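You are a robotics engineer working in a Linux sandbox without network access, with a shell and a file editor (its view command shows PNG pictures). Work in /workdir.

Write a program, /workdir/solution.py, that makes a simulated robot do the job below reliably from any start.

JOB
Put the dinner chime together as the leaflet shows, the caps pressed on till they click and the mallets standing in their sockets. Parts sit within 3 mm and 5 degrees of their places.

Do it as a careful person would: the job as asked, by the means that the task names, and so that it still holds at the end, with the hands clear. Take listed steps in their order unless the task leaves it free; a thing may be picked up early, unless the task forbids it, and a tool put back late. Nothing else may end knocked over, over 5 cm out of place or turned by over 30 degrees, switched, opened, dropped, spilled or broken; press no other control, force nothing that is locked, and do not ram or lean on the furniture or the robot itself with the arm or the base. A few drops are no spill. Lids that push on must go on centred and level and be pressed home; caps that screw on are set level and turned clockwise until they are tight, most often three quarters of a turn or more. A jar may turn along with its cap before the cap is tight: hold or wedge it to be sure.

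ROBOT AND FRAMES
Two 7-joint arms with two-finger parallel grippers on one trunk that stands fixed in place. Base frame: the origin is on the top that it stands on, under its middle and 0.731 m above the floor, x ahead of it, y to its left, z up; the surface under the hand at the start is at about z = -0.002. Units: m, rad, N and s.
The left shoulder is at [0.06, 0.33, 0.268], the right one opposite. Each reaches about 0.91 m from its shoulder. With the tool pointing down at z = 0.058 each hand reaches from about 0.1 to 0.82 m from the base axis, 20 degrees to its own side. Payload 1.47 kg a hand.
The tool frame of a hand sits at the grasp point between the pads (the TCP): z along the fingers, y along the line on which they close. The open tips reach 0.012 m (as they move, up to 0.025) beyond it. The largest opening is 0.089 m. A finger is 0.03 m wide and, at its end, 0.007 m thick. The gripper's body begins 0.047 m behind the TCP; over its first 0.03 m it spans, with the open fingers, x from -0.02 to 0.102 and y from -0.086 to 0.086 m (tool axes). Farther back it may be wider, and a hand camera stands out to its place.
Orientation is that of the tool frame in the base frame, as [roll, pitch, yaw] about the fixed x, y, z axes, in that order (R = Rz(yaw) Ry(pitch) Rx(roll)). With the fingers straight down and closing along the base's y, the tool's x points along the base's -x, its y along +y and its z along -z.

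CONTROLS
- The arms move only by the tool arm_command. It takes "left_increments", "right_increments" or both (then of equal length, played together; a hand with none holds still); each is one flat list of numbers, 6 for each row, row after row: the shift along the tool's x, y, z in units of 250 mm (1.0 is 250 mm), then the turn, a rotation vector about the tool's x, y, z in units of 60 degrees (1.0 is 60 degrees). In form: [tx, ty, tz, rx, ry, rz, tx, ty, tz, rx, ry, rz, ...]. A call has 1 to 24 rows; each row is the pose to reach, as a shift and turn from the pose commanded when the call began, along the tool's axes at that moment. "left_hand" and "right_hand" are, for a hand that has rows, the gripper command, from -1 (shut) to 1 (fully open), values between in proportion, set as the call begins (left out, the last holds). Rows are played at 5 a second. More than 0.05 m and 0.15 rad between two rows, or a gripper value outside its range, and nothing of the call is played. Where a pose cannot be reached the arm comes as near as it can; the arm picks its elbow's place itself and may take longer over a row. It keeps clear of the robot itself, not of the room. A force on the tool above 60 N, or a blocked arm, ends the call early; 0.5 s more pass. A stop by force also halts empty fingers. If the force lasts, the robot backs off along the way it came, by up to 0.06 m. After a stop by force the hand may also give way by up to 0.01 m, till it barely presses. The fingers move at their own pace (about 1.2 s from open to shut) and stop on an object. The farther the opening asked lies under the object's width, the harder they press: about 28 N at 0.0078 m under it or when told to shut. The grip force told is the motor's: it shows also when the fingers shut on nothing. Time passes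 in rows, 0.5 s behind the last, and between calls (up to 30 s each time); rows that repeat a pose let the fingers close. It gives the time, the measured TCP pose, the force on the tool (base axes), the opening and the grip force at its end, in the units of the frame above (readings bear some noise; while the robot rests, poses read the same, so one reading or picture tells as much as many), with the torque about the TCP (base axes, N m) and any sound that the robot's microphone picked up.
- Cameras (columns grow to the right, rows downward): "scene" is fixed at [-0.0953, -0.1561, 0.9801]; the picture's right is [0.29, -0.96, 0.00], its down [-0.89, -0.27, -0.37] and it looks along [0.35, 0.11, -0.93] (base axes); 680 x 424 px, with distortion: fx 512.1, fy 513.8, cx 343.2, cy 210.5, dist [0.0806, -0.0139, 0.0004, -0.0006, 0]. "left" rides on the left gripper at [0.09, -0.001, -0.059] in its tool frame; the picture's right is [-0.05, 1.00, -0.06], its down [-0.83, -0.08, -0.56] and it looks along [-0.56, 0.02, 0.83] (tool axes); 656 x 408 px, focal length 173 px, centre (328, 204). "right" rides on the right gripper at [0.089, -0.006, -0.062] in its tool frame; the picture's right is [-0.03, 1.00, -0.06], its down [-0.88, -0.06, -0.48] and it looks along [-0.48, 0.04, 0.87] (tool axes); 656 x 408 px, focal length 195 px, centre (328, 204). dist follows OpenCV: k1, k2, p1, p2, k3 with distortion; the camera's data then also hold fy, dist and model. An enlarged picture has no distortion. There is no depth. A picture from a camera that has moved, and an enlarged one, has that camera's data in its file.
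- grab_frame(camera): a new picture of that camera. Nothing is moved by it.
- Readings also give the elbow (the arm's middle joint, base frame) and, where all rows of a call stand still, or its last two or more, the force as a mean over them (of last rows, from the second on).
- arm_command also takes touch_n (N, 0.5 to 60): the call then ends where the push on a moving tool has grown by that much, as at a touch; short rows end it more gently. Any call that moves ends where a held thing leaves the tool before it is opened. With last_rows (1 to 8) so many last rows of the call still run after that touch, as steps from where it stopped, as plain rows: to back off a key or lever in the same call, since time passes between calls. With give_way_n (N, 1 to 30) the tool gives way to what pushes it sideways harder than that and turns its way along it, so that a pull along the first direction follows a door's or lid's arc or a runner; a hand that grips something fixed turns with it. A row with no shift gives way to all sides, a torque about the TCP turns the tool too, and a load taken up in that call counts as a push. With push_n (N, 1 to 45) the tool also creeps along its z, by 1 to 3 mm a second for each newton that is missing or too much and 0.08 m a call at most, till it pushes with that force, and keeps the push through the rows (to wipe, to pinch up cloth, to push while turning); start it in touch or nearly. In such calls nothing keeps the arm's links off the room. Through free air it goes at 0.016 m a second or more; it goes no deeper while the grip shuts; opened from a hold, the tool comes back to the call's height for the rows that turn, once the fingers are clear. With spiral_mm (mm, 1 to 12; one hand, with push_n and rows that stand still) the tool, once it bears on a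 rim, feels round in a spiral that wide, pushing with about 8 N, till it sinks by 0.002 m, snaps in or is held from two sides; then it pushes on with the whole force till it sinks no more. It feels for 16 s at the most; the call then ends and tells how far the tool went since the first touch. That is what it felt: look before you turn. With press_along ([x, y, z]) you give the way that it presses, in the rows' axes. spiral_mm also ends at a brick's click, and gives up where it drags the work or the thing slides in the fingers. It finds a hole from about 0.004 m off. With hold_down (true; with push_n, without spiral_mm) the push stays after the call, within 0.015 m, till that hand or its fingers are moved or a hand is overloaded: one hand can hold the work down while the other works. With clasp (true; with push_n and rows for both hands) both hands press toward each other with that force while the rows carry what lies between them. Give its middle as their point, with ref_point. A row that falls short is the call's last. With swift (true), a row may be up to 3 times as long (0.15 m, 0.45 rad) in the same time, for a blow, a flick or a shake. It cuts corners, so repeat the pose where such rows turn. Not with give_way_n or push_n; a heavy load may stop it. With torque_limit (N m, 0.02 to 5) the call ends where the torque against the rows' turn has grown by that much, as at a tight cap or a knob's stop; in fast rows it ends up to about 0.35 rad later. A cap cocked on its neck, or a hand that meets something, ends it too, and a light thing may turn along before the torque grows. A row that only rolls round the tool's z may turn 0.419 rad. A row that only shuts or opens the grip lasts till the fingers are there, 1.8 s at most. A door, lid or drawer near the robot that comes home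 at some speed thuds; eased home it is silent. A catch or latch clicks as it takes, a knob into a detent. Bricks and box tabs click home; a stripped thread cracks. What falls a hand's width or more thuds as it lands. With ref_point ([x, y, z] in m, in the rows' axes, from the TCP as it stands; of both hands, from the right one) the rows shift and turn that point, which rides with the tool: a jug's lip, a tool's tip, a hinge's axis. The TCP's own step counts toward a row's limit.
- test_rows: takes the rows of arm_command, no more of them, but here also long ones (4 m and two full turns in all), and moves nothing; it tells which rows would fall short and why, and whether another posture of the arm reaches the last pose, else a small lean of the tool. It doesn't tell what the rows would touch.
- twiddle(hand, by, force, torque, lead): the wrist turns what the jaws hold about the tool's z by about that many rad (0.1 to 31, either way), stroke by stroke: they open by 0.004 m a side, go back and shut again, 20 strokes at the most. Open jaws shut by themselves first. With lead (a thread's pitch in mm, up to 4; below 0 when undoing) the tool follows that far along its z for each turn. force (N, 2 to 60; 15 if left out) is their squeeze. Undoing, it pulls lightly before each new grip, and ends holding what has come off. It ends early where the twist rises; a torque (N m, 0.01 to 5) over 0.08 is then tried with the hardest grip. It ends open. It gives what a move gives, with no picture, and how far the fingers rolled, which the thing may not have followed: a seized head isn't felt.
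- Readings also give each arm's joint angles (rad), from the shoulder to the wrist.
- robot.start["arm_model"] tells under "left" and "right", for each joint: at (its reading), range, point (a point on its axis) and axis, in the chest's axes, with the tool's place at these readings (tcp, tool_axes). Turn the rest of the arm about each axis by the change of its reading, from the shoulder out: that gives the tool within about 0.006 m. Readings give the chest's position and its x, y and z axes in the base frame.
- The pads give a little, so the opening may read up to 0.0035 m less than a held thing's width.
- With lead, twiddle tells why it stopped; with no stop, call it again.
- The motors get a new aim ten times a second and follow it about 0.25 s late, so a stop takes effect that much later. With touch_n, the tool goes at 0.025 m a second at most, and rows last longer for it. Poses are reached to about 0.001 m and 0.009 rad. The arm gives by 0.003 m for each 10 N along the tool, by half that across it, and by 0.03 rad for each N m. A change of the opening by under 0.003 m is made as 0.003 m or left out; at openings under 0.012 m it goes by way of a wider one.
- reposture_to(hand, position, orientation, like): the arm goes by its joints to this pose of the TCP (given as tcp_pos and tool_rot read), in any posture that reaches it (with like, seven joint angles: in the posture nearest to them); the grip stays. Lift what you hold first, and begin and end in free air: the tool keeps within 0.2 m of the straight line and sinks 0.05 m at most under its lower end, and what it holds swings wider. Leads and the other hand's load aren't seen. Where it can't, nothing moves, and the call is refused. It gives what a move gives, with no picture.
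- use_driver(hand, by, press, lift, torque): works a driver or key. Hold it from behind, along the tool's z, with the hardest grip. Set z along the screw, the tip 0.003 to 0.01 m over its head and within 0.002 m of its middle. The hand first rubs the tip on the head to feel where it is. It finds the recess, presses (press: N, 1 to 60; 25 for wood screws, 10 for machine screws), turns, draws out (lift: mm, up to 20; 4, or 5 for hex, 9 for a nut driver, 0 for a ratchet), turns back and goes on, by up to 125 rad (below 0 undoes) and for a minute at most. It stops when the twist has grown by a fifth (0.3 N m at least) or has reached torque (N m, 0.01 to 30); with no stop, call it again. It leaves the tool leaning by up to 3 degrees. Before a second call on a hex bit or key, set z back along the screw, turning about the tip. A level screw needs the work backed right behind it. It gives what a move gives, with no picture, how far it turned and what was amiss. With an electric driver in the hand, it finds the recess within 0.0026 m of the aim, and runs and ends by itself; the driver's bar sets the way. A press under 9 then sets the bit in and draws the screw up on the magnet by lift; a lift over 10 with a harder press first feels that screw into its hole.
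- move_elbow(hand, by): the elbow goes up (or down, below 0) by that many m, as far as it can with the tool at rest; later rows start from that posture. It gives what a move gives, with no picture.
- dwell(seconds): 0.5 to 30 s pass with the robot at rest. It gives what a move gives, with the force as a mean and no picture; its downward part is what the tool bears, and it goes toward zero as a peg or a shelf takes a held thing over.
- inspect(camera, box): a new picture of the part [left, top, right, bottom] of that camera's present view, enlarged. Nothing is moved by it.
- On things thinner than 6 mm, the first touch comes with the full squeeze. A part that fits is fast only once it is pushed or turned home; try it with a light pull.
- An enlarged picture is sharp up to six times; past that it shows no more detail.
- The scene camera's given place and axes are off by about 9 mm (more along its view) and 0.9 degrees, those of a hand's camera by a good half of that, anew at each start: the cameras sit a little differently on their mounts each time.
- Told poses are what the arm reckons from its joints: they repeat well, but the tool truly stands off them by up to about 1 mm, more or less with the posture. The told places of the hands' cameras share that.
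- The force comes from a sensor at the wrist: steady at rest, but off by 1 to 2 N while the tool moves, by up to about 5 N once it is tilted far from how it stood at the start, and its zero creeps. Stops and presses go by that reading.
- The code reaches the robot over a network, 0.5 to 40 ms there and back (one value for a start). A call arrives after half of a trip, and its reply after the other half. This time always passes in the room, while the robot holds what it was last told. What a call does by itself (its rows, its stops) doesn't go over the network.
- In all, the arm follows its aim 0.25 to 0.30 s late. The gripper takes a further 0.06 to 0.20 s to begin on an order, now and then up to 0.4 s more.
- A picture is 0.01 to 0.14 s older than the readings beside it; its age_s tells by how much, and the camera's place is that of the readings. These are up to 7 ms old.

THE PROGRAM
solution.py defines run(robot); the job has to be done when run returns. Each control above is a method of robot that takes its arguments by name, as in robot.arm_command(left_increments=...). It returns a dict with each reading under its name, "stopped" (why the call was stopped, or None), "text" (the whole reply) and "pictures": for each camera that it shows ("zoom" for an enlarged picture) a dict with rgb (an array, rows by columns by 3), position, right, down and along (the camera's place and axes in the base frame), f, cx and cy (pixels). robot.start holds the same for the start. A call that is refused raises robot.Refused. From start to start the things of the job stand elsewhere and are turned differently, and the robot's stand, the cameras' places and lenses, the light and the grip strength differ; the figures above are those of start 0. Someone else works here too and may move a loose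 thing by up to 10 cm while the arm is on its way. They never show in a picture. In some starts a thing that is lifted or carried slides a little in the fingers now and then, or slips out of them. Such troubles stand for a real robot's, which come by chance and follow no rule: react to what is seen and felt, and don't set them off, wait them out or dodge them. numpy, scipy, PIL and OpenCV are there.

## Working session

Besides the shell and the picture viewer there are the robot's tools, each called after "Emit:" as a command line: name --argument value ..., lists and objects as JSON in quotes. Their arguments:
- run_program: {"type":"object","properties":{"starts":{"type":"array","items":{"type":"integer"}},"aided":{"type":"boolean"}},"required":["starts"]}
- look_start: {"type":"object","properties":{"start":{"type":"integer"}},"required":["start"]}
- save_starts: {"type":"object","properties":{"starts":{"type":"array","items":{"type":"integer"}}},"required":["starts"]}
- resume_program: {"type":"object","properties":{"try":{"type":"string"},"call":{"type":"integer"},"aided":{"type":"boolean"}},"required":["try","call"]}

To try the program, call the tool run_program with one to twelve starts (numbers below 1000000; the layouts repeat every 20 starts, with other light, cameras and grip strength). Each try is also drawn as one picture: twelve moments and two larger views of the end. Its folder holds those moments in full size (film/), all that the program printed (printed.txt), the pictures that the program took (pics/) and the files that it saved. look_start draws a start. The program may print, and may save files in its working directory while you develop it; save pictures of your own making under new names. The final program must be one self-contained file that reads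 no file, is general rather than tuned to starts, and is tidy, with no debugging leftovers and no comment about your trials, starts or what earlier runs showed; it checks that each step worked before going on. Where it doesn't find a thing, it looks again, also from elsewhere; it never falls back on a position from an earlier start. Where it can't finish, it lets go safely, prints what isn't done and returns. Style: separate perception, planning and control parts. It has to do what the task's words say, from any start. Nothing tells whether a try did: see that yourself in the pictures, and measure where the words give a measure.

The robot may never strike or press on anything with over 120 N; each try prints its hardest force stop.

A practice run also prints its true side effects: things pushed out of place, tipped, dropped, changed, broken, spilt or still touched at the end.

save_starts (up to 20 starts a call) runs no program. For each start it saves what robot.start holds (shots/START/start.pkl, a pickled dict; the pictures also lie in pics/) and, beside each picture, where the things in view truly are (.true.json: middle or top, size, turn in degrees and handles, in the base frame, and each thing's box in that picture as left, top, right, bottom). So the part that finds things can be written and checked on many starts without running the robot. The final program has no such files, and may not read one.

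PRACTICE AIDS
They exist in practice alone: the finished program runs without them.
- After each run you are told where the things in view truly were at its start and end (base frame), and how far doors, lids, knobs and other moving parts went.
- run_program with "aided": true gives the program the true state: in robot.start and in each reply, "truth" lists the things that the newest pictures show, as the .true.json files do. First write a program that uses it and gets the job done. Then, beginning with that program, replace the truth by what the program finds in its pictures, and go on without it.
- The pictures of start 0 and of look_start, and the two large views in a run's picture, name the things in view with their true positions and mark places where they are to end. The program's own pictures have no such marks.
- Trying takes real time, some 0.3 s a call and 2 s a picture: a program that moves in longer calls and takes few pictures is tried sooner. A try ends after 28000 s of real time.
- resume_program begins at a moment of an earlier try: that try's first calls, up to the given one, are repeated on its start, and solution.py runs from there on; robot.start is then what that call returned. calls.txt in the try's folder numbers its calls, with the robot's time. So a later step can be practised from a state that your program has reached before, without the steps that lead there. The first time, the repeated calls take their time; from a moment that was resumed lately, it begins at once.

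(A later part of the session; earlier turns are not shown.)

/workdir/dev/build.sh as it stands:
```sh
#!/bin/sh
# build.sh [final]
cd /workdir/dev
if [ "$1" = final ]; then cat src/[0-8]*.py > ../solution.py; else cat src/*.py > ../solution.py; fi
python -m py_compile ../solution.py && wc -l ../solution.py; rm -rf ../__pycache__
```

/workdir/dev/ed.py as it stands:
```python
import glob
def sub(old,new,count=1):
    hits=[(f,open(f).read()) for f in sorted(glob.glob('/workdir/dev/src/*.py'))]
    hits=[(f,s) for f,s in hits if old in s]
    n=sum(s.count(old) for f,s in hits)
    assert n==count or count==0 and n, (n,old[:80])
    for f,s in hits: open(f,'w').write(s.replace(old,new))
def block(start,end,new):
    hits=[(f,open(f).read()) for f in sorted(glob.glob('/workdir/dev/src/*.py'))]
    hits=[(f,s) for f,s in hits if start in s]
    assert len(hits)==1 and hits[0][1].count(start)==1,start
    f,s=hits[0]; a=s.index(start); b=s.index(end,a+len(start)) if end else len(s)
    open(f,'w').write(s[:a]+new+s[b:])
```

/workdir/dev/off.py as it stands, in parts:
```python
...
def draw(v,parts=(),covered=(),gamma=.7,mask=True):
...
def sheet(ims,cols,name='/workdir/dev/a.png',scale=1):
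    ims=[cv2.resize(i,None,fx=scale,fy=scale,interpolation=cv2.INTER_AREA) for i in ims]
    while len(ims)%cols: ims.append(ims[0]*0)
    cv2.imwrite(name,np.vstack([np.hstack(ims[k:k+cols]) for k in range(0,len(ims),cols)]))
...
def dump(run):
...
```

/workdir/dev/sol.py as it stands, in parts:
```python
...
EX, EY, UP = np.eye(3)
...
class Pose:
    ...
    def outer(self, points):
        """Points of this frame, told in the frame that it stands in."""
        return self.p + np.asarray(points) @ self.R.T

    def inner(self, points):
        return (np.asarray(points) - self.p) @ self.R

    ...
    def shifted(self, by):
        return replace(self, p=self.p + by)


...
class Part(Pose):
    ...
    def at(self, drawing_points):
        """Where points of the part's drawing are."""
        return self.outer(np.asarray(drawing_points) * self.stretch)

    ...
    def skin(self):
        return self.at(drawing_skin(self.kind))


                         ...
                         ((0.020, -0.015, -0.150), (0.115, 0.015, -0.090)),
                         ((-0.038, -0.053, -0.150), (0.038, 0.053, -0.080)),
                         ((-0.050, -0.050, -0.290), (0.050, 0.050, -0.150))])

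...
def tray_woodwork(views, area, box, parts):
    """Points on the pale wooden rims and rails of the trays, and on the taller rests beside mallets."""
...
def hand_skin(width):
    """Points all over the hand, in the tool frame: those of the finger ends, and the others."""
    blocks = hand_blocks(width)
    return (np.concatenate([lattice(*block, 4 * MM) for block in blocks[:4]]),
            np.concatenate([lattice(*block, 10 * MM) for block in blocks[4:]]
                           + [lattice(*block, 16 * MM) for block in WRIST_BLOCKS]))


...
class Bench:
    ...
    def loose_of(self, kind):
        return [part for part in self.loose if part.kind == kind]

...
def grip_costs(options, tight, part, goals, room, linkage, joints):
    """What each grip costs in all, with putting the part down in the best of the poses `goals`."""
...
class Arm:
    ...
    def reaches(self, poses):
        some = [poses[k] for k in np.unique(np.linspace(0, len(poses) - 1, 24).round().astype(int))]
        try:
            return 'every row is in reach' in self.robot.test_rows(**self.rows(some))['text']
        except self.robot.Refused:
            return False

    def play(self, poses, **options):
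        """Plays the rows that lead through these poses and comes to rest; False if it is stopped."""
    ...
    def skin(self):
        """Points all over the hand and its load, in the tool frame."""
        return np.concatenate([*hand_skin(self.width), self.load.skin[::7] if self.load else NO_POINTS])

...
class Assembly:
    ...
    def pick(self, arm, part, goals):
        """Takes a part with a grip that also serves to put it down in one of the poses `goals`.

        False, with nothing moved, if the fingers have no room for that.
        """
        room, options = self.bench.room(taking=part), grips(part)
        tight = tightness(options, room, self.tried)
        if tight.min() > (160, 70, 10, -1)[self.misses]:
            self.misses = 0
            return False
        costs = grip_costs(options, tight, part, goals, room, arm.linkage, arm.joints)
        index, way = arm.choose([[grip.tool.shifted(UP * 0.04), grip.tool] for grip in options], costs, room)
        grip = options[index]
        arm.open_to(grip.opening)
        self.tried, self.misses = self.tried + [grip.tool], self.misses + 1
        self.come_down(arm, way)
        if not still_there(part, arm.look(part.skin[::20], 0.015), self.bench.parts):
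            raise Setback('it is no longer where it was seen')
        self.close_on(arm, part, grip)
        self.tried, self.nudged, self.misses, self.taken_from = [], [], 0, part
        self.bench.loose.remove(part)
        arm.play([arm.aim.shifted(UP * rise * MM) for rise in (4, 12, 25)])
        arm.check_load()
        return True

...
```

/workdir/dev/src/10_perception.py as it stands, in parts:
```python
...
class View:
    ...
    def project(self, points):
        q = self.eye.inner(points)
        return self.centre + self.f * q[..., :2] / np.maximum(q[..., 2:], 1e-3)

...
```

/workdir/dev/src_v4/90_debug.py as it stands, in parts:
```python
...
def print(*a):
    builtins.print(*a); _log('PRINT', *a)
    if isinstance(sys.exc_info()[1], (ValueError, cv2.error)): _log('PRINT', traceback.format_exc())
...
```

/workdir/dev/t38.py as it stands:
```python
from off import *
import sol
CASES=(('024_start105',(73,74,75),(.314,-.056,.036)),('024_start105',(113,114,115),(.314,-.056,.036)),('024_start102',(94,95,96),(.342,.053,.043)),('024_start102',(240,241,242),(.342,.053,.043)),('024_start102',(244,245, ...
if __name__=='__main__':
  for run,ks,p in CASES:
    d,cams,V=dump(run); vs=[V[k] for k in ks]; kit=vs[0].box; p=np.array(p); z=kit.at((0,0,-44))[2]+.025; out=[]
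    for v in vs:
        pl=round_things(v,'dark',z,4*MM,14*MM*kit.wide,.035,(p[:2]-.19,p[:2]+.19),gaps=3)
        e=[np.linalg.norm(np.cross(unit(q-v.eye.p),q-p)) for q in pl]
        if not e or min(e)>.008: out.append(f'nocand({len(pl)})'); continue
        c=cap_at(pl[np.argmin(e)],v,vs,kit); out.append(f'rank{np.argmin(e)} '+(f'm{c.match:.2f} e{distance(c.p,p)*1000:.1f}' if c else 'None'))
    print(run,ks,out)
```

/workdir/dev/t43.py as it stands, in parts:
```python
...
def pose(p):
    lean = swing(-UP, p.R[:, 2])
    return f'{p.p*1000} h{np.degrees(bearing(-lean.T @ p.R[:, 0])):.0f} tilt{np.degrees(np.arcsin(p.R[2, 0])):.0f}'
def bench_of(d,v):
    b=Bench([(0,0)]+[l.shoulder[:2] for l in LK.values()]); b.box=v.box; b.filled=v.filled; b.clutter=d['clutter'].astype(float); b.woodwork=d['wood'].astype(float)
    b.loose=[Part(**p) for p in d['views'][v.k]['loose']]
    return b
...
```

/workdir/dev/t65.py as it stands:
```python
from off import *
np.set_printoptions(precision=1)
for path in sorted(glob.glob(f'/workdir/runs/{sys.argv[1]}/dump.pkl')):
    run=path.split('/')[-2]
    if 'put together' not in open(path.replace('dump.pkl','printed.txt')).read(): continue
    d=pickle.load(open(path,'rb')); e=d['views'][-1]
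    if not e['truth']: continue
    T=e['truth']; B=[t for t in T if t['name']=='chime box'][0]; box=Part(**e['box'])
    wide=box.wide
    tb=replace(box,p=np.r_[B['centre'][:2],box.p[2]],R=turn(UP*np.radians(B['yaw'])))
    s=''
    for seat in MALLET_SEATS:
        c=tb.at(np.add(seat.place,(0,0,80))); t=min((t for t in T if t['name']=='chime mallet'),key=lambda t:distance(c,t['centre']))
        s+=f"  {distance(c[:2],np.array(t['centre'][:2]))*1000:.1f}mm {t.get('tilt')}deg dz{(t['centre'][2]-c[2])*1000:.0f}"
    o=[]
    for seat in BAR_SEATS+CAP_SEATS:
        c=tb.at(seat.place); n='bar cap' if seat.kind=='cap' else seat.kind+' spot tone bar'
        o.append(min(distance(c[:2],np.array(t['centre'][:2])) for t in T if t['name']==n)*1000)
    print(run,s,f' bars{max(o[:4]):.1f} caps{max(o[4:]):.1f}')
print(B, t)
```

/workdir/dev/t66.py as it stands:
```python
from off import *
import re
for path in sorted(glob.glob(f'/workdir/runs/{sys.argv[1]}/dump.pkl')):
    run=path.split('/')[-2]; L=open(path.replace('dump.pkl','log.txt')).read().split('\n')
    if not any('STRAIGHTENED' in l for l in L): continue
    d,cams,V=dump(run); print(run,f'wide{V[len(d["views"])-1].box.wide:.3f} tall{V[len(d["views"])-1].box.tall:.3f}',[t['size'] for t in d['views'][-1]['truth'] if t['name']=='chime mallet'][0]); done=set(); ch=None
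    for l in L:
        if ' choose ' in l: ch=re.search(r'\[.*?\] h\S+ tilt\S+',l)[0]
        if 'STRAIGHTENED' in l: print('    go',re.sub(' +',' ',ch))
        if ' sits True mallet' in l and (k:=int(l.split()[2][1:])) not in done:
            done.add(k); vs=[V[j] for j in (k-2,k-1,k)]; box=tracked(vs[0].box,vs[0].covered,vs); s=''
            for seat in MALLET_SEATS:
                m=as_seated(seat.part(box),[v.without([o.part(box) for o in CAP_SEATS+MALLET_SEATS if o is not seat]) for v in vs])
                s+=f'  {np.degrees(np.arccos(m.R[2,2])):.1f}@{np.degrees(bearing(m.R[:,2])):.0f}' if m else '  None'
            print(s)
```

View /workdir/runs/045_start209/film/03_222s.png

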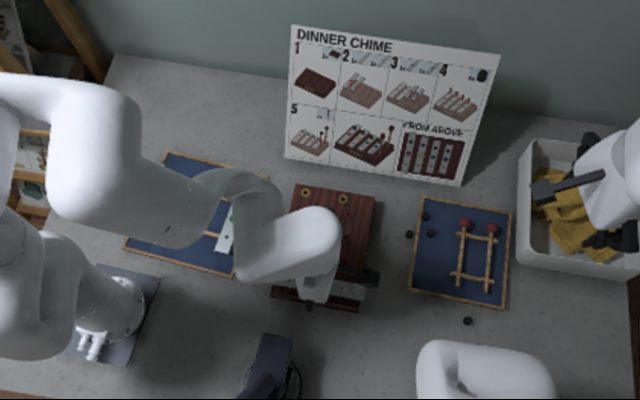

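```bash
cd /workdir/runs/045_start209 && grep -n "^ *\(9[5-9]\|10[01]\|11[2-4]\)\b" calls.txt | cut -c1-300 | head -20; head -3 calls.txt | cut -c1-200; grep ' c53[12] \| c54[67] ' log.txt | cut -c1-200
```

```text
95:95 141.1 s inspect
96:96 141.1 s grab_frame
97:97 141.1 s test_rows
98:98 144.9 s arm_command
99:99 144.9 s inspect
100:100 144.9 s grab_frame
101:101 144.9 s test_rows
112:112 165.1 s grab_frame
113:113 176.6 s test_rows
114:114 181.2 s arm_command
1 2.1 s reposture_to
2 4.4 s reposture_to
3 4.4 s grab_frame
 843.0 c531 v26  hover True mallet m0.97 at[378.9 195.9  13.1] err[-0.1  0.2 -0.7] tilt93.0/93 tall0.898/0.894
 847.2 c532 v26   feel True of-40.0 z37.9 w13.3 F[ 0.9 -0.6  1.1]
 869.0 c546 v30  hover True mallet m0.96 at[378.7 195.5  14.1] err[-0.2 -0.   0.3] tilt93.1/93 tall0.895/0.894
 873.6 c547 v30   feel True of-40.0 z35.3 w17.2 F[1.5 0.6 2.3]
```

```bash
cd /workdir/dev && cat > t71.py <<'E'
from off import *
d,cams,V=dump('045_start209')
ims=[draw(V[k],mask=False) for k in (21,25,26)]
f=cv2.imread('/workdir/runs/045_start209/film/06_795s.png'); ims.append(cv2.resize(f,ims[0].shape[1::-1]))
sheet([cv2.resize(i,(656,408)) for i in ims],2)
E
python t71.py
```

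```text
(no output)
```

View /workdir/dev/a.png

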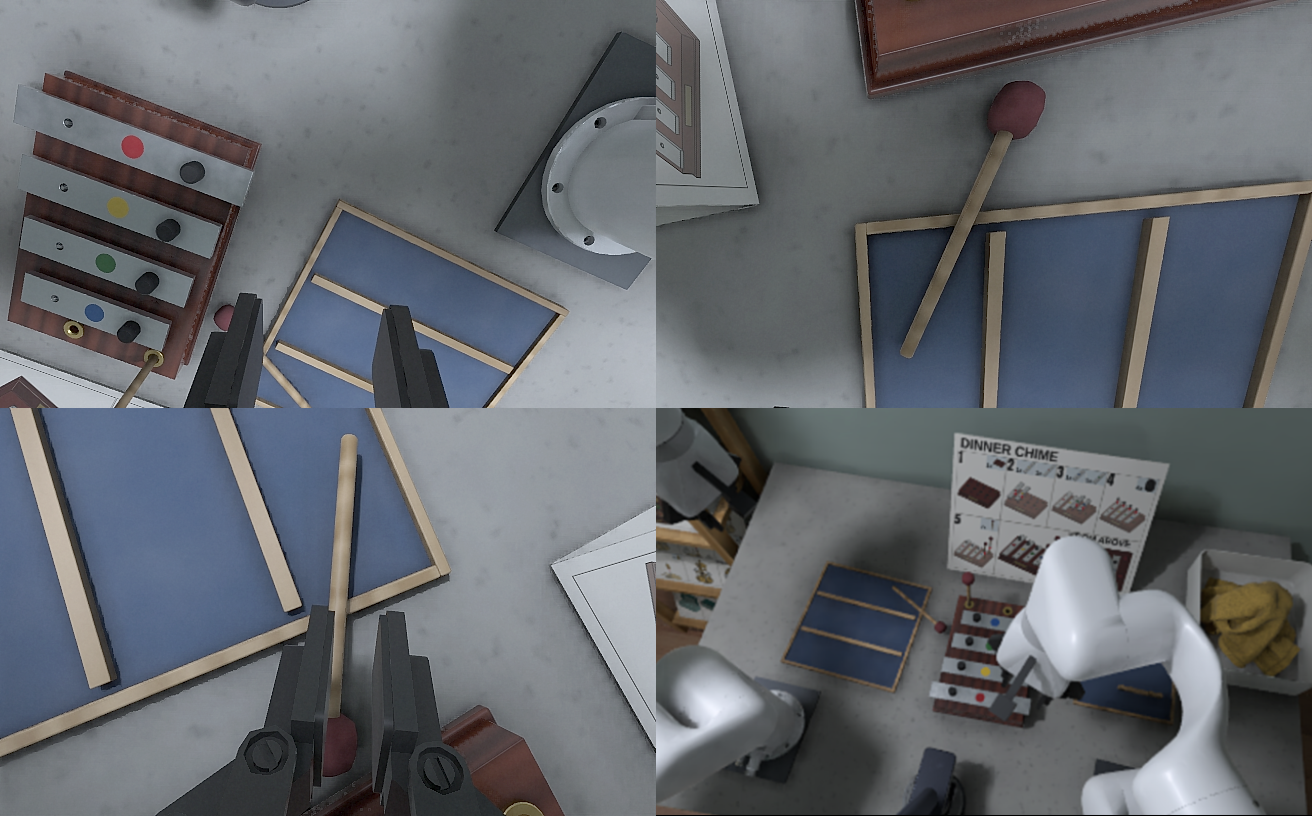

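```bash
cd /workdir/dev && cat src/20_obstacles.py; cat t43.py
```

```text
# =============================================================================
# Perception: what else stands about
# =============================================================================

def standing_things(views, table):
    """Points on the edges of whatever stands on the work top, where the views agree on them."""
    step = 4 * MM
    heights = table + np.arange(0, 0.34, 6 * MM)
    area = ((0.1, -0.75), (0.8, 0.7))
    shades = [cv2.GaussianBlur(np.log(view.image.mean(2) + 15), (0, 0), view.f / 300) for view in views]

    def mean(image):
        return cv2.blur(image, (7, 7))

    agreement = []
    for z in heights:
        grid = level_grid(*area, z, step)
        total, squares, count = 0, 0, 0
        for view, shade in zip(views, shades):
            flat, seen = view.sample(shade, grid)
            drop = view.eye.p[2] - z
            seen &= np.linalg.norm(grid[..., :2] - view.eye.p[:2], axis=-1) < 3.5 * drop
            seen = cv2.erode(seen.astype(np.uint8), np.ones((7, 7)))
            slope = np.dstack([cv2.Sobel(flat, cv2.CV_32F, *d) for d in ((1, 0), (0, 1))]) / 8
            slope *= (seen / np.sqrt(mean((slope ** 2).sum(2)) + 0.012 ** 2))[..., None]
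            total, squares, count = total + slope, squares + (slope ** 2).sum(2), count + seen.astype(np.float32)
        shared = ((total ** 2).sum(2) - squares) / np.maximum(count * (count - 1), 12)
        agreement.append(np.where(shared > 0.3, mean(shared), 0))
    agreement = np.array(agreement)
    layer, row, column = np.nonzero(agreement > 0.3)
    points = np.column_stack([grid[row, column, :2], heights[layer]])
    merit = agreement[layer, row, column]
    votes, chances = np.zeros((2, len(points)))
    for view in views:
        seen = view.shows(points)
        u, v = view.project(points[seen]).round().astype(int).T
        best = np.zeros(view.open.shape, np.float32)
        np.maximum.at(best, (v, u), merit[seen])
        chances += seen
        votes[seen] += merit[seen] > 0.9 * cv2.dilate(best, np.ones((5, 5)))[v, u]
    points = points[(votes >= 0.6 * chances) & (points[:, 2] > table + 0.03)]
    return points[cKDTree(points).query_ball_point(points, 0.02, return_length=True) >= 8]


def leaflet_sheet(points, table, width):
    """Points wherever the leaflet may be: on the leaning plane that holds most of the given points."""
    normals = np.array([turn(UP * heading) @ turn(EY * lean) @ -EX for heading, lean
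                        in product(np.arange(-30, 31, 2) * DEG, np.arange(16, 48, 2) * DEG)])
    tallies = np.array([gaussian_filter1d(np.histogram(points @ normal, 300, (-0.9, 0))[0] * 1.0, 1)
                        for normal in normals])
    best, shelf = np.unravel_index(tallies.argmax(), tallies.shape)
    normal, offset = normals[best], -0.9 + (shelf + 0.5) * 3 * MM
    across = unit(np.cross(UP, normal))
    upward = np.cross(normal, across)
    spots = np.sort(points[abs(points @ normal - offset) < 6 * MM] @ across)
    if len(spots) < 100:
        return NO_POINTS
    ends = np.arange(spots[0] - width, spots[-1], 5 * MM)
    held = np.searchsorted(spots, ends + width) - np.searchsorted(spots, ends)
    ends = ends[held > 0.97 * held.max()]
    foot = normal * offset + upward * (table - offset * normal[2]) / upward[2]
    sheet = level_grid((ends[0], 0), (ends[-1] + width, 0.86 * width), 0, 3 * MM).reshape(-1, 3)
    return Pose(foot, np.column_stack([across, upward, normal])).outer(sheet)


def clutter(views, table, box):
    """Points on the leaflet and on the other big things that stand round the work."""
    points = standing_things(views, table)
    points = points[(abs(box.inner(points) / box.stretch)[:, :2] > np.add(BOX_HALF, 25)).any(1)]
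    low = points[(points[:, 2] > table + 0.045) & (points[:, 2] < table + 0.15)]
    if len(low):
        tree = cKDTree(low)
        group = connected_components(tree.sparse_distance_matrix(tree, 0.012), directed=False)[1]
        low = low[np.bincount(group)[group] >= 50]
    return np.concatenate([leaflet_sheet(points, table, LEAFLET_WIDTH * MM * box.wide), low])


def tray_woodwork(views, area, box, parts):
    """Points on the pale wooden rims and rails of the trays, and on the taller rests beside mallets."""
    def near(points, part, margin):
        return np.isfinite(cKDTree(part.skin[:, :2]).query(points[:, :2], distance_upper_bound=margin)[0])

    def layer(height):
        grid = level_grid(*area, box.at((0, 0, height - BOX_HEIGHT))[2], 1.4 * MM)
        warmth = np.array([view.without([box]).tint_at('warm', grid) for view in views])
        return grid[((warmth > 0.08).sum(0) >= 2) & ~(warmth < 0.065).any(0)]

    rests = layer(20)
    wood = np.concatenate([layer(12.5)] + [rests[near(rests, part, 0.04)] for part in parts if part.kind == 'mallet'])
    for part in (box, *parts):
        wood = wood[~near(wood, part, {'box': 0.015, 'mallet': 4 * MM}.get(part.kind, 1 * MM))]
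    return wood


from t38 import *
st=pickle.load(open('/workdir/shots/0/start.pkl','rb'))
chest=Pose(np.array(st['chest position']),np.transpose(st['chest axes']))
LK={s:Linkage(st['arm_model'][s],chest) for s in ('left','right')}
def pose(p):
    lean = swing(-UP, p.R[:, 2])
    return f'{p.p*1000} h{np.degrees(bearing(-lean.T @ p.R[:, 0])):.0f} tilt{np.degrees(np.arcsin(p.R[2, 0])):.0f}'
def bench_of(d,v):
    b=Bench([(0,0)]+[l.shoulder[:2] for l in LK.values()]); b.box=v.box; b.filled=v.filled; b.clutter=d['clutter'].astype(float); b.woodwork=d['wood'].astype(float)
    b.loose=[Part(**p) for p in d['views'][v.k]['loose']]
    return b
np.set_printoptions(precision=1)
if __name__=='__main__':
  for run,ks,p in CASES:
    d,cams,V=dump(run); v=V[ks[0]]; kit=v.box; p=np.array(p); b=bench_of(d,v)
    for R in (swing(UP,kit.R[:,0]),swing(UP,-kit.R[:,0]),swing(UP,kit.R[:,1]),np.eye(3)):
        c=Part(p,R,'cap',kit.wide,kit.tall); b.loose=[c]; room=b.room(c); t=time.time()
        o=grips(c); ti=tightness(o,room,[]); lk=LK['left' if p[1]>0 else 'right']
        co=grip_costs(o,ti,c,[],room,lk,np.array([.8,-.4,-.7,2.1,-.2,1.3,0])); k=co.argmin()
        print(ks,c.R[:,2]@kit.R,f'tight{ti.min():.0f} best{co[k]:.0f} t{ti[k]:.0f} g{o[k].cost:.0f}',pose(o[k].tool),o[k].tool.inner(p)*1000,f'{time.time()-t:.1f}s')
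```

```bash
cd /workdir/dev && cat > t71.py <<'E'
from t43 import *
d,cams,V=dump('045_start209')
for ks,kh in (((23,24,25),26),((27,28,29),30)):
    v=V[kh]; b=bench_of(d,v); m=b.loose_of('mallet')[0]
    vs=[V[k] for k in ks]; pts=m.skin[::20]
    area=np.array([pts.min(0)-.03,pts.max(0)+.03])[:,:2]
    w=tray_woodwork(vs,area,b.box,b.loose+b.seated); b.woodwork=w
    tool=v.tool.shifted(-UP*.04); print('table',b.table*1000,'head',m.mark*1000,'tool',pose(tool),v.width, 'wood z',np.unique(w[:,2].round(4)))
    print(' shaft in tool',[(tool.inner(m.at((0,0,z)))*1000).round(1) for z in (60,100,148)])
    f,r=hand_skin(v.width)
    for name,sk in (('f',f),('r',r)):
        P=tool.outer(sk)
        for nm,Q in (('mallet',m.skin),('wood',w),('box',b.box.skin),*[(p.kind,p.skin) for p in b.seated]):
            D,i=cKDTree(Q).query(P); k=D.argmin()
            if D[k]<.015: print('  ',name,nm,round(D[k]*1000,1),sk[k]*1000,Q[i[k]]*1000)
        print('  lowest',P[:,2].min()*1000)
E
python t71.py; grep ' c53[0-9] \| c54[5-9] ' ../runs/045_start209/log.txt | cut -c1-220
```

```text
table -6.096370368931292 head [318.   78.1   6.1] tool [326.3 103.1  30.6] h-114 tilt42 0.0133 wood z [0. 0.]
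 shaft in tool [array([24.5,  0. , 51.3]), array([-3. ,  0.1, 28.2]), array([-35.9,   0.2,   0.4])]
   f mallet 2.6 [-15.    6.6  17.3] [333.8 100.2   8.4]
   f wood 1.0 [  3.8 -13.6  24.9] [326.2 125.7  11.9]
  lowest 0.21712831584770956
   r mallet 13.3 [-15.    6.6 -13.1] [321.2  83.3  17.9]
   r box 13.3 [-15.   24.6 -21.5] [335.2  57.9  33.5]
   r yellow 10.1 [-38.  -37.9 -80. ] [248.5  48.5  46.1]
   r green 14.8 [-38.  -22.7 -80. ] [270.2  40.9  46.1]
   r blue 13.0 [-21.   43.4 -47. ] [338.2  36.8  46.1]
   r cap 13.6 [-38.    7.6 -80. ] [287.   16.9  59.1]
   r cap 10.5 [-38.  53. -80.] [331.4   8.   61.5]
  lowest 25.60765813432368
table -6.096370368931292 head [318.   78.6   7. ] tool [342.6 133.   28.4] h-113 tilt52 0.0172 wood z [0. 0.]
 shaft in tool [array([-2.5, -0.2, 25.7]), array([-25.5,   0. ,  -1.7]), array([-53.1,   0.2, -34.6])]
   f mallet 4.6 [-3.8 -8.6 25. ] [350.3 148.9  10.3]
   f wood 1.1 [-15.   12.1   9.8] [355.6 124.8  11.9]
  lowest -0.9523359887827904
   r mallet 13.7 [-15.    8.6 -13. ] [337.7 114.1  12.9]
   r wood 7.9 [-15.  -26.6 -13. ] [312.2 126.2  11.9]
   r box 12.4 [-38.   -7.6 -80. ] [292.4  55.7  33.5]
   r yellow 13.6 [ -38.   -37.9 -108. ] [248.5  48.5  46.1]
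   r green 9.7 [-38.    7.6 -94. ] [299.2  42.5  46.1]
   r blue 7.6 [-38.   37.9 -80. ] [331.3  36.4  46.1]
   r cap 11.2 [ -50.   -35.7 -150. ] [234.2  16.6  61.5]
   r cap 9.9 [-38.  53. -94.] [337.5  15.3  59.1]
  lowest 19.522950530637253
 843.0 c530 v25   feel False of-53.4 z70.6 w13.3 F[ 0.7 -0.8  0.9]
 843.0 c531 v26  hover True mallet m0.97 at[378.9 195.9  13.1] err[-0.1  0.2 -0.7] tilt93.0/93 tall0.898/0.894
 847.2 c532 v26   feel True of-40.0 z37.9 w13.3 F[ 0.9 -0.6  1.1]
 848.4 c533 v26 PRINT While fitting the second mallet: the fingers did not get round it.
 848.4 c534 v26  choose left cost2.4 rank0 [246.9 156.3 118.4] h-160 tilt14 roll0 top142 q[ 0.4  0.2  0.7  2.4 -0.9  1.2  2.9]
 869.0 c545 v29   feel False of-55.7 z68.4 w17.2 F[ 1.4 -0.8  0.6]
 869.0 c546 v30  hover True mallet m0.96 at[378.7 195.5  14.1] err[-0.2 -0.   0.3] tilt93.1/93 tall0.895/0.894
 873.6 c547 v30   feel True of-40.0 z35.3 w17.2 F[1.5 0.6 2.3]
 874.8 c548 v30 PRINT While fitting the second mallet: the fingers did not get round it.
 874.8 c549 v30  choose left cost2.4 rank0 [246.6 156.6 119.3] h-160 tilt14 roll0 top148 q[ 0.6  0.3  0.5  2.4 -1.   1.3  3. ]
```

```bash
cd /workdir/dev && cat > t71.py <<'E'
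from t43 import *
d,cams,V=dump('045_start209'); ims=[]
for ks,kh in (((23,24,25),26),((27,28,29),30)):
    v=V[kh]; b=bench_of(d,v); m=b.loose_of('mallet')[0]
    vs=[V[k] for k in ks]; pts=m.skin[::20]
    area=np.array([pts.min(0)-.03,pts.max(0)+.03])[:,:2]
    w=tray_woodwork(vs,area,b.box,b.loose+b.seated); b.woodwork=w
    tool=v.tool.shifted(-UP*.04)
    f,r=hand_skin(v.width); P=tool.outer(f); P=P[P[:,2]<.006]
    u=V[25]; im=draw(u,mask=False)
    for Q,c in ((w[w[:,2]<.008],(0,255,0)),(P,(0,0,255))):
        for q in u.project(Q).round().astype(int): cv2.circle(im,tuple(map(int,q)),1,c,-1)
    ims.append(im)
    print([(t['name'],np.round(np.array(t['centre'])*1000),np.round(np.array(t['size'])*1000)) for t in v.truth if 'tray' in t['name'] or 'box' in t['name']])
sheet(ims,2)
E
python t71.py; grep ' c53[2] \| c547 ' ../runs/045_start209/log.txt | cut -c1-220; tail -15 ../runs/045_start209/printed.txt | cut -c1-200
```

```text
[('chime box', array([275., -32.,  26.]), array([236., 172.,  62.])), ('bar tray', array([289., 239.,   1.]), array([231., 231.,  12.])), ('mallet tray', array([ 333., -296.,    5.]), array([184., 203.,  20.]))]
[('chime box', array([275., -32.,  26.]), array([236., 172.,  62.])), ('bar tray', array([289., 239.,   1.]), array([231., 231.,  12.])), ('mallet tray', array([ 333., -296.,    5.]), array([184., 203.,  20.]))]
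 847.2 c532 v26   feel True of-40.0 z37.9 w13.3 F[ 0.9 -0.6  1.1]
 873.6 c547 v30   feel True of-40.0 z35.3 w17.2 F[1.5 0.6 2.3]
While fitting the second mallet: the left arm finds no pose in reach.
While fitting the second mallet: the left arm finds no pose in reach.
While fitting the second mallet: the left arm finds no pose in reach.
While fitting the second mallet: the left arm finds no pose in reach.
While fitting the second mallet: the left arm finds no pose in reach.
While fitting the second mallet: the left arm finds no pose in reach.
While fitting the second mallet: the left arm finds no pose in reach.
While fitting the second mallet: the left arm finds no pose in reach.
While fitting the second mallet: the left arm finds no pose in reach.
While fitting the second mallet: the left arm finds no pose in reach.
While fitting the second mallet: the left arm finds no pose in reach.
While fitting the second mallet: it does not get into its seat.
Stopping: fitting the second mallet has failed 8 times.
Not done: the second mallet is not in its place; the first mallet leans a little in its socket.
clock 2358 calls 1547 views 281 cpu 167
```

View /workdir/dev/a.png

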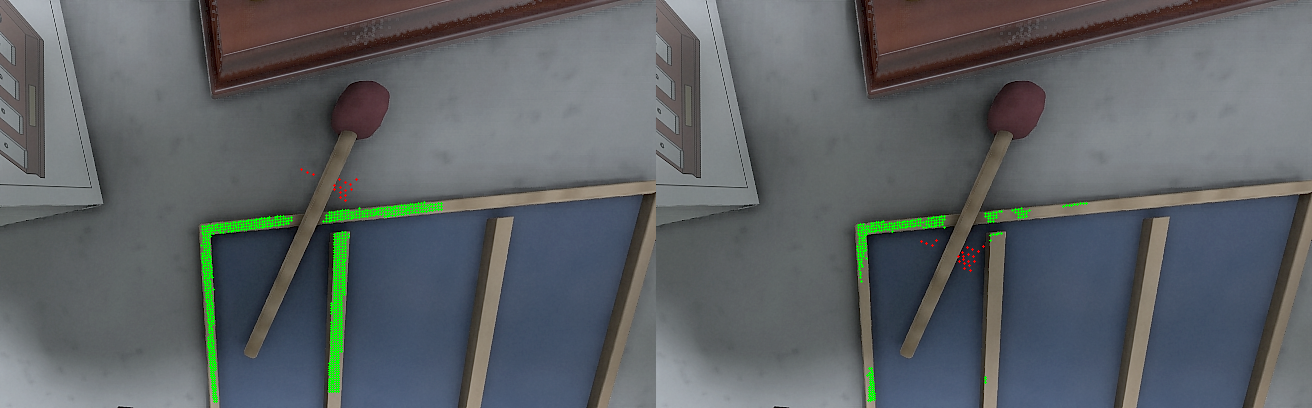

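```bash
cd /workdir/dev && sed -n 529,533p ../runs/045_start209/calls.txt; cat > ../solution.py <<'E'
import numpy as np
from scipy.spatial.transform import Rotation
np.set_printoptions(suppress=True, precision=3, linewidth=200)
def run(robot):
    r=robot.dwell(seconds=0.5)
    R=Rotation.from_euler('xyz',r['left_tool_rot']).as_matrix()
    F0,M0=np.array(r['left_contact_force']),np.array(r['left_moment'])
    print(r['left_tcp_pos'],r['left_joint angles'])
    for dz in (26,3,3,3,3):
        row=list(R.T@(0,0,-dz/250))+[0,0,0]
        r=robot.arm_command(left_increments=[x/2 for x in row]+row*4)
        F,M=np.array(r['left_contact_force'])-F0,np.array(r['left_moment'])-M0
        print(r['left_tcp_pos'],r['stopped'],F,M,'lever tool',R.T@np.cross(F,M)/max(F@F,1e-6)*1000,R.T@F)
        if np.linalg.norm(F)>12: break
    robot.inspect(camera='left',box=[228,130,428,330])
    robot.grab_frame(camera='scene')
E
```

```text
529 839.2 s arm_command
530 843.0 s arm_command
531 843.0 s inspect
532 847.2 s arm_command
533 848.4 s arm_command
```

Emit:
resume_program --try "045_start209" --call 531

```text
start 209: the program ran to its end; ended at 852 s after 8 calls; force stops 0; side effects: chime cap4 is still touched; chime mallet1 was dropped, not set down; picture: runs/046_start209/film.png
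truly, at the start (base frame, m): chime box middle [0.275, -0.032, 0.026], turned 3.0 degrees; red spot tone bar middle [0.271, 0.21, 0.011], turned 93.0 degrees; yellow spot tone bar middle [0.289, 0.336, 0.011], turned 101.0 degrees; green spot tone bar middle [0.286, 0.161, 0.011], turned 88.0 degrees; blue spot tone bar middle [0.282, 0.279, 0.011], turned 91.0 degrees; chime mallet middle [0.327, -0.296, 0.014], turned -89.0 degrees; chime mallet middle [0.328, -0.349, 0.014], turned -89.0 degrees; bar cap middle [0.343, -0.191, 0.002], turned -81.0 degrees; bar cap middle [0.198, -0.327, 0.002], turned -130.0 degrees; bar cap middle [0.353, -0.233, 0.007], turned 12.0 degrees; bar cap middle [0.387, -0.217, 0.007], turned 60.0 degrees; leaflet middle [0.555, -0.082, 0.122], turned -87.0 degrees; mallet tray middle [0.333, -0.296, 0.005], turned -89.0 degrees; yellow t-shirt middle [0.472, -0.504, 0.028], its own corners (two of the hem, then the upper outer ends) [[0.463, -0.431, 0.0], [0.475, -0.498, 0.0], [0.384, -0.556, 0.0], [0.54, -0.449, 0.0]], the middle of its top edge [0.456, -0.584, 0.003], 21% lying open; clothes basket middle [0.463, -0.502, 0.034], turned -176.0 degrees; bar tray middle [0.289, 0.239, 0.001], turned -92.0 degrees
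truly, at the end (base frame, m): chime box middle [0.275, -0.032, 0.026], turned 3.0 degrees; red spot tone bar middle [0.188, -0.036, 0.042], turned -177.0 degrees; yellow spot tone bar middle [0.238, -0.034, 0.042], turned 3.0 degrees; green spot tone bar middle [0.289, -0.031, 0.042], turned -177.0 degrees; blue spot tone bar middle [0.339, -0.028, 0.042], turned -177.0 degrees; chime mallet middle [0.41, 0.092, 0.003], turned 125.0 degrees; bar cap middle [0.185, 0.014, 0.055], turned -78.0 degrees; bar tray middle [0.289, 0.239, 0.001], turned -92.0 degrees; leaflet middle [0.555, -0.082, 0.122], turned -87.0 degrees; mallet tray middle [0.333, -0.296, 0.005], turned -89.0 degrees; yellow t-shirt middle [0.472, -0.504, 0.028], its own corners (two of the hem, then the upper outer ends) [[0.463, -0.431, 0.0], [0.475, -0.498, 0.0], [0.384, -0.556, 0.0], [0.54, -0.449, 0.0]], the middle of its top edge [0.456, -0.584, 0.003], 21% lying open; clothes basket middle [0.463, -0.502, 0.034], turned -176.0 degrees
[0.3264, 0.1025, 0.0708] [0.356, 0.222, 0.745, 2.433, -0.922, 1.182, 2.923]
[0.3266, 0.1026, 0.0442] None [ 0.1 -0.4  0.4] [0.01 0.04 0.03] lever tool [ -1.528 -70.986 -52.486] [ 0.013  0.341 -0.462]
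[0.3265, 0.1028, 0.0416] None [ 0.4 -0.2  0. ] [0.02 0.04 0.04] lever tool [   2.014   19.54  -132.718] [-0.046  0.44   0.064]
[0.3265, 0.1028, 0.0383] None [ 0.6 -0.1  0.3] [0.   0.08 0.05] lever tool [   9.861   -6.565 -137.753] [ 0.274  0.62  -0.01 ]
[0.3272, 0.1023, 0.0369] None [-0.3  1.1  4.4] [-0.38  0.21 -0.06] lever tool [-56.955  -0.973 -77.704] [ 3.666 -0.    -2.687]
[0.3272, 0.102, 0.0351] None [-0.2  2.7  9.3] [-0.85  0.4  -0.12] lever tool [-53.385   5.588 -81.71 ] [ 8.113  0.204 -5.287]
```

```bash
cd /workdir/dev && cat > e59.py <<'E'
from ed import *
sub("""                         ((-0.038, -0.053, -0.150), (0.038, 0.053, -0.080)),
""","""                         ((-0.038, -0.055, -0.150), (0.038, 0.055, -0.078)),
                         ((-0.057, -0.036, -0.150), (0.057, 0.036, -0.078)),
""")
sub("""            return False
        costs = grip_costs(""","""            return False
        self.misses += 1
        costs = grip_costs(""")
sub("""        self.tried, self.misses = self.tried + [grip.tool], self.misses + 1
""","""        self.tried.append(grip.tool)
""")
E
python e59.py; grep -n WRIST_BLOCKS src/*.py; grep -n 'STRAIGHT\|SEATED the.*mallet\|sits.*mallet' ../runs/044_start206/log.txt | cut -c1-170; python resume.py 044_start206 485
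```

```text
src/00_head.py:216:WRIST_BLOCKS = np.array([((0.075, -0.026, -0.095), (0.120, 0.022, -0.050)),
src/30_planning.py:10:                           + [lattice(*block, 16 * MM) for block in WRIST_BLOCKS]))
194: 715.5 c447 v111 SEATED the first mallet
207: 778.2 c478 v117 SEATED the second mallet
218: 786.0 c485 v120  sits True mallet m0.86 at[ 325.4 -194.8    5.9] err[ 0.2  0.6 -1.1] tilt1.6/2 tall1.075/1.075 off [-0.  -0.  -0.1]
219: 786.0 c485 v120  sits True mallet m0.87 at[ 246.2 -187.9    6.2] err[-0.3 -0.3 -0.8] tilt1.7/2 tall1.075/1.075 off [ 0.  -0.   0.2]
223: 809.5 c499 v121 STRAIGHTENED
227: 830.4 c512 v122 STRAIGHTENED
238: 837.8 c519 v125  sits True mallet m0.82 at[ 325.3 -194.8    6.2] err[ 0.6  0.  -0.8] tilt2.1/2 tall1.075/1.075 off [-0.  -0.   0.2]
239: 837.8 c519 v125  sits True mallet m0.87 at[ 246.1 -187.9    6.5] err[-0.3 -0.1 -0.5] tilt0.2/0 tall1.075/1.075 off [ 0.  -0.   0.5]
243: 862.6 c533 v126 STRAIGHTENED
254: 871.6 c541 v129  sits True mallet m0.85 at[ 325.3 -194.8    5.8] err[ 0.3  0.5 -1.2] tilt1.8/2 tall1.075/1.075 off [ 0.   0.  -0.2]
255: 871.6 c541 v129  sits True mallet m0.81 at[ 246.1 -187.9    5.8] err[ 0.1 -0.1 -1.2] tilt0.2/0 tall1.075/1.075 off [ 0.   0.  -0.3]
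259: 895.6 c555 v130 STRAIGHTENED
270: 904.4 c563 v133  sits True mallet m0.81 at[ 325.2 -194.9    6.4] err[ 0.4  0.8 -0.6] tilt2.3/3 tall1.075/1.075 off [-0.  -0.   0.4]
271: 904.4 c563 v133  sits True mallet m0.86 at[ 246.  -188.     6.1] err[ 0.  -0.1 -0.9] tilt0.1/0 tall1.075/1.075 off [0.  0.  0.1]
227598 ['the blue bar', 'the cap of the blue bar', 'the cap of the green bar', 'the cap of the red bar', 'the cap of the yellow bar', 'the first mallet', 'the green bar', 'the red bar', 'the second mallet', 'the yellow bar']
```

Emit:
resume_program --try "044_start206" --call 485 --aided true

```text
start 206: the program ran to its end; ended at 934 s after 98 calls; force stops 0; side effects: none; picture: runs/047_start206/film.png
truly, at the start (base frame, m): chime box middle [0.274, -0.091, 0.029], turned -95.0 degrees; red spot tone bar middle [0.304, 0.176, 0.01], turned 78.0 degrees; yellow spot tone bar middle [0.317, 0.282, 0.01], turned 80.0 degrees; green spot tone bar middle [0.315, 0.227, 0.01], turned 78.0 degrees; blue spot tone bar middle [0.291, 0.109, 0.01], turned 67.0 degrees; chime mallet middle [0.244, -0.393, 0.011], turned -94.0 degrees; chime mallet middle [0.24, -0.448, 0.011], turned -94.0 degrees; bar cap middle [0.171, -0.329, 0.006], turned -27.0 degrees; bar cap middle [0.216, -0.327, 0.006], turned -79.0 degrees; bar cap middle [0.264, -0.268, 0.0], turned 144.0 degrees; bar cap middle [0.347, -0.352, 0.006], turned -47.0 degrees; yellow t-shirt middle [0.381, -0.645, 0.03], its own corners (two of the hem, then the upper outer ends) [[0.382, -0.562, -0.003], [0.385, -0.639, -0.003], [0.273, -0.69, -0.003], [0.466, -0.594, -0.003]], the middle of its top edge [0.351, -0.732, 0.001], 20% lying open; clothes basket middle [0.371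, -0.642, 0.034], turned 176.0 degrees; leaflet middle [0.541, -0.16, 0.126], turned -93.0 degrees; bar tray middle [0.309, 0.202, -0.001], turned -102.0 degrees; mallet tray middle [0.251, -0.394, 0.002], turned -94.0 degrees
truly, at the end (base frame, m): chime box middle [0.275, -0.091, 0.029], turned -95.0 degrees; red spot tone bar middle [0.283, -0.002, 0.049], turned 85.0 degrees; yellow spot tone bar middle [0.278, -0.054, 0.049], turned 85.0 degrees; green spot tone bar middle [0.273, -0.105, 0.049], turned 85.0 degrees; blue spot tone bar middle [0.268, -0.156, 0.049], turned 85.0 degrees; chime mallet middle [0.324, -0.194, 0.093], turned 8.0 degrees; chime mallet middle [0.247, -0.188, 0.093], turned -166.0 degrees; bar cap middle [0.324, -0.057, 0.064], turned 28.0 degrees; bar cap middle [0.314, -0.108, 0.064], turned -146.0 degrees; bar cap middle [0.334, -0.006, 0.064], turned 159.0 degrees; bar cap middle [0.305, -0.16, 0.064], turned 26.0 degrees; mallet tray middle [0.251, -0.394, 0.002], turned -94.0 degrees; bar tray middle [0.309, 0.202, -0.001], turned -102.0 degrees; yellow t-shirt middle [0.381, -0.645, 0.03], its own corners (two of the hem, then the upper outer ends) [[0.382, -0.562, -0.003], [0.385, -0.639, -0.003], [0.273, -0.69, -0.003], [0.466, -0.594, -0.003]], the middle of its top edge [0.351, -0.732, 0.001], 20% lying open; clothes basket middle [0.371, -0.642, 0.034], turned 176.0 degrees; leaflet middle [0.541, -0.16, 0.126], turned -93.0 degrees
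The chime is put together.
clock 934 calls 583 views 19 cpu 6
```

```bash
cd /workdir/dev && python t66.py '047*'; python resume.py 044_start200 464
```

```text
047_start206 wide0.994 tall1.075 [0.024, 0.024, 0.172]
  1.7@44  1.6@-172
  1.6@41  1.7@-171
    go [ 324.7 -195.3 177.2] h-49 tilt0
    go [ 246.4 -188.2 177.2] h-81 tilt0
  1.4@139  1.6@99
    go [ 246.2 -188.5 177.2] h9 tilt0
  1.4@134  2.0@-128
    go [ 246.3 -187.6 177.2] h-39 tilt0
  1.3@138  0.3@-51
241805 ['the blue bar', 'the cap of the blue bar', 'the cap of the green bar', 'the cap of the red bar', 'the cap of the yellow bar', 'the first mallet', 'the green bar', 'the red bar', 'the second mallet', 'the yellow bar']
```

Emit:
resume_program --try "044_start200" --call 464 --aided true

```text
start 200: the program ran to its end; ended at 860 s after 60 calls; force stops 0; side effects: none; picture: runs/048_start200/film.png
truly, at the start (base frame, m): chime box middle [0.324, -0.02, 0.031], turned -86.0 degrees; red spot tone bar middle [0.263, 0.231, 0.014], turned 92.0 degrees; yellow spot tone bar middle [0.248, 0.18, 0.014], turned 87.0 degrees; green spot tone bar middle [0.265, 0.342, 0.014], turned 86.0 degrees; blue spot tone bar middle [0.272, 0.289, 0.014], turned -85.0 degrees; chime mallet middle [0.307, -0.283, 0.017], turned -85.0 degrees; chime mallet middle [0.311, -0.337, 0.017], turned -85.0 degrees; bar cap middle [0.301, -0.168, 0.005], turned -82.0 degrees; bar cap middle [0.23, -0.241, 0.011], turned 49.0 degrees; bar cap middle [0.329, -0.212, 0.011], turned -113.0 degrees; bar cap middle [0.399, -0.219, 0.011], turned 154.0 degrees; leaflet middle [0.538, 0.011, 0.118], turned -89.0 degrees; mallet tray middle [0.313, -0.283, 0.008], turned -85.0 degrees; bar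 tray middle [0.262, 0.257, 0.004], turned -88.0 degrees; yellow t-shirt middle [0.468, -0.504, 0.032], its own corners (two of the hem, then the upper outer ends) [[0.459, -0.429, 0.003], [0.471, -0.497, 0.003], [0.378, -0.557, 0.003], [0.538, -0.447, 0.003]], the middle of its top edge [0.452, -0.586, 0.006], 21% lying open; clothes basket middle [0.459, -0.502, 0.037], turned -176.0 degrees
truly, at the end (base frame, m): chime box middle [0.324, -0.02, 0.031], turned -86.0 degrees; red spot tone bar middle [0.317, 0.068, 0.049], turned 94.0 degrees; yellow spot tone bar middle [0.322, 0.017, 0.049], turned 94.0 degrees; green spot tone bar middle [0.326, -0.034, 0.049], turned -86.0 degrees; blue spot tone bar middle [0.33, -0.084, 0.049], turned 94.0 degrees; chime mallet middle [0.312, -0.119, 0.087], turned -30.0 degrees; chime mallet middle [0.391, -0.113, 0.087], turned -152.0 degrees; bar cap middle [0.365, -0.082, 0.062], turned -78.0 degrees; bar cap middle [0.367, 0.021, 0.062], turned 111.0 degrees; bar cap middle [0.369, 0.073, 0.062], turned -89.0 degrees; bar cap middle [0.366, -0.03, 0.062], turned 157.0 degrees; mallet tray middle [0.313, -0.283, 0.008], turned -85.0 degrees; yellow t-shirt middle [0.468, -0.504, 0.032], its own corners (two of the hem, then the upper outer ends) [[0.459, -0.429, 0.003], [0.471, -0.497, 0.003], [0.378, -0.557, 0.003], [0.538, -0.447, 0.003]], the middle of its top edge [0.452, -0.586, 0.006], 21% lying open; clothes basket middle [0.459, -0.502, 0.037], turned -176.0 degrees; bar tray middle [0.262, 0.257, 0.004], turned -88.0 degrees
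The chime is put together.
clock 860 calls 524 views 11 cpu 4
```

```bash
cd /workdir/dev && python t66.py '048*'; python t65.py '04[78]*'
```

```text
048_start200 wide0.984 tall0.957 [0.024, 0.024, 0.152]
  1.8@111  2.3@19
  1.6@106  2.3@15
    go [ 390.7 -114.5 164. ] h-164 tilt0
    go [ 311.6 -120.2 164. ] h-75 tilt0
  0.1@10  0.4@112
047_start206   2.1mm 2deg dz1  0.5mm 0deg dz1  bars1.3 caps1.0
048_start200   1.6mm 0deg dz0  1.0mm 0deg dz0  bars1.7 caps1.1
{'name': 'chime box', 'centre': [0.324, -0.02, 0.031], 'size': [0.24, 0.175, 0.066], 'yaw': -86.0, 'tilt': 0, 'foot_top_z': [-0.002, 0.064]} {'name': 'chime mallet', 'centre': [0.312, -0.119, 0.087], 'size': [0.024, 0.024, 0.152], 'yaw': -30.0, 'tilt': 0, 'foot_top_z': [0.011, 0.164]}
```

```bash
cd /workdir/dev && ./build.sh && rm -rf src_v5 && cp -r src src_v5
```

```text
2284 ../solution.py
```

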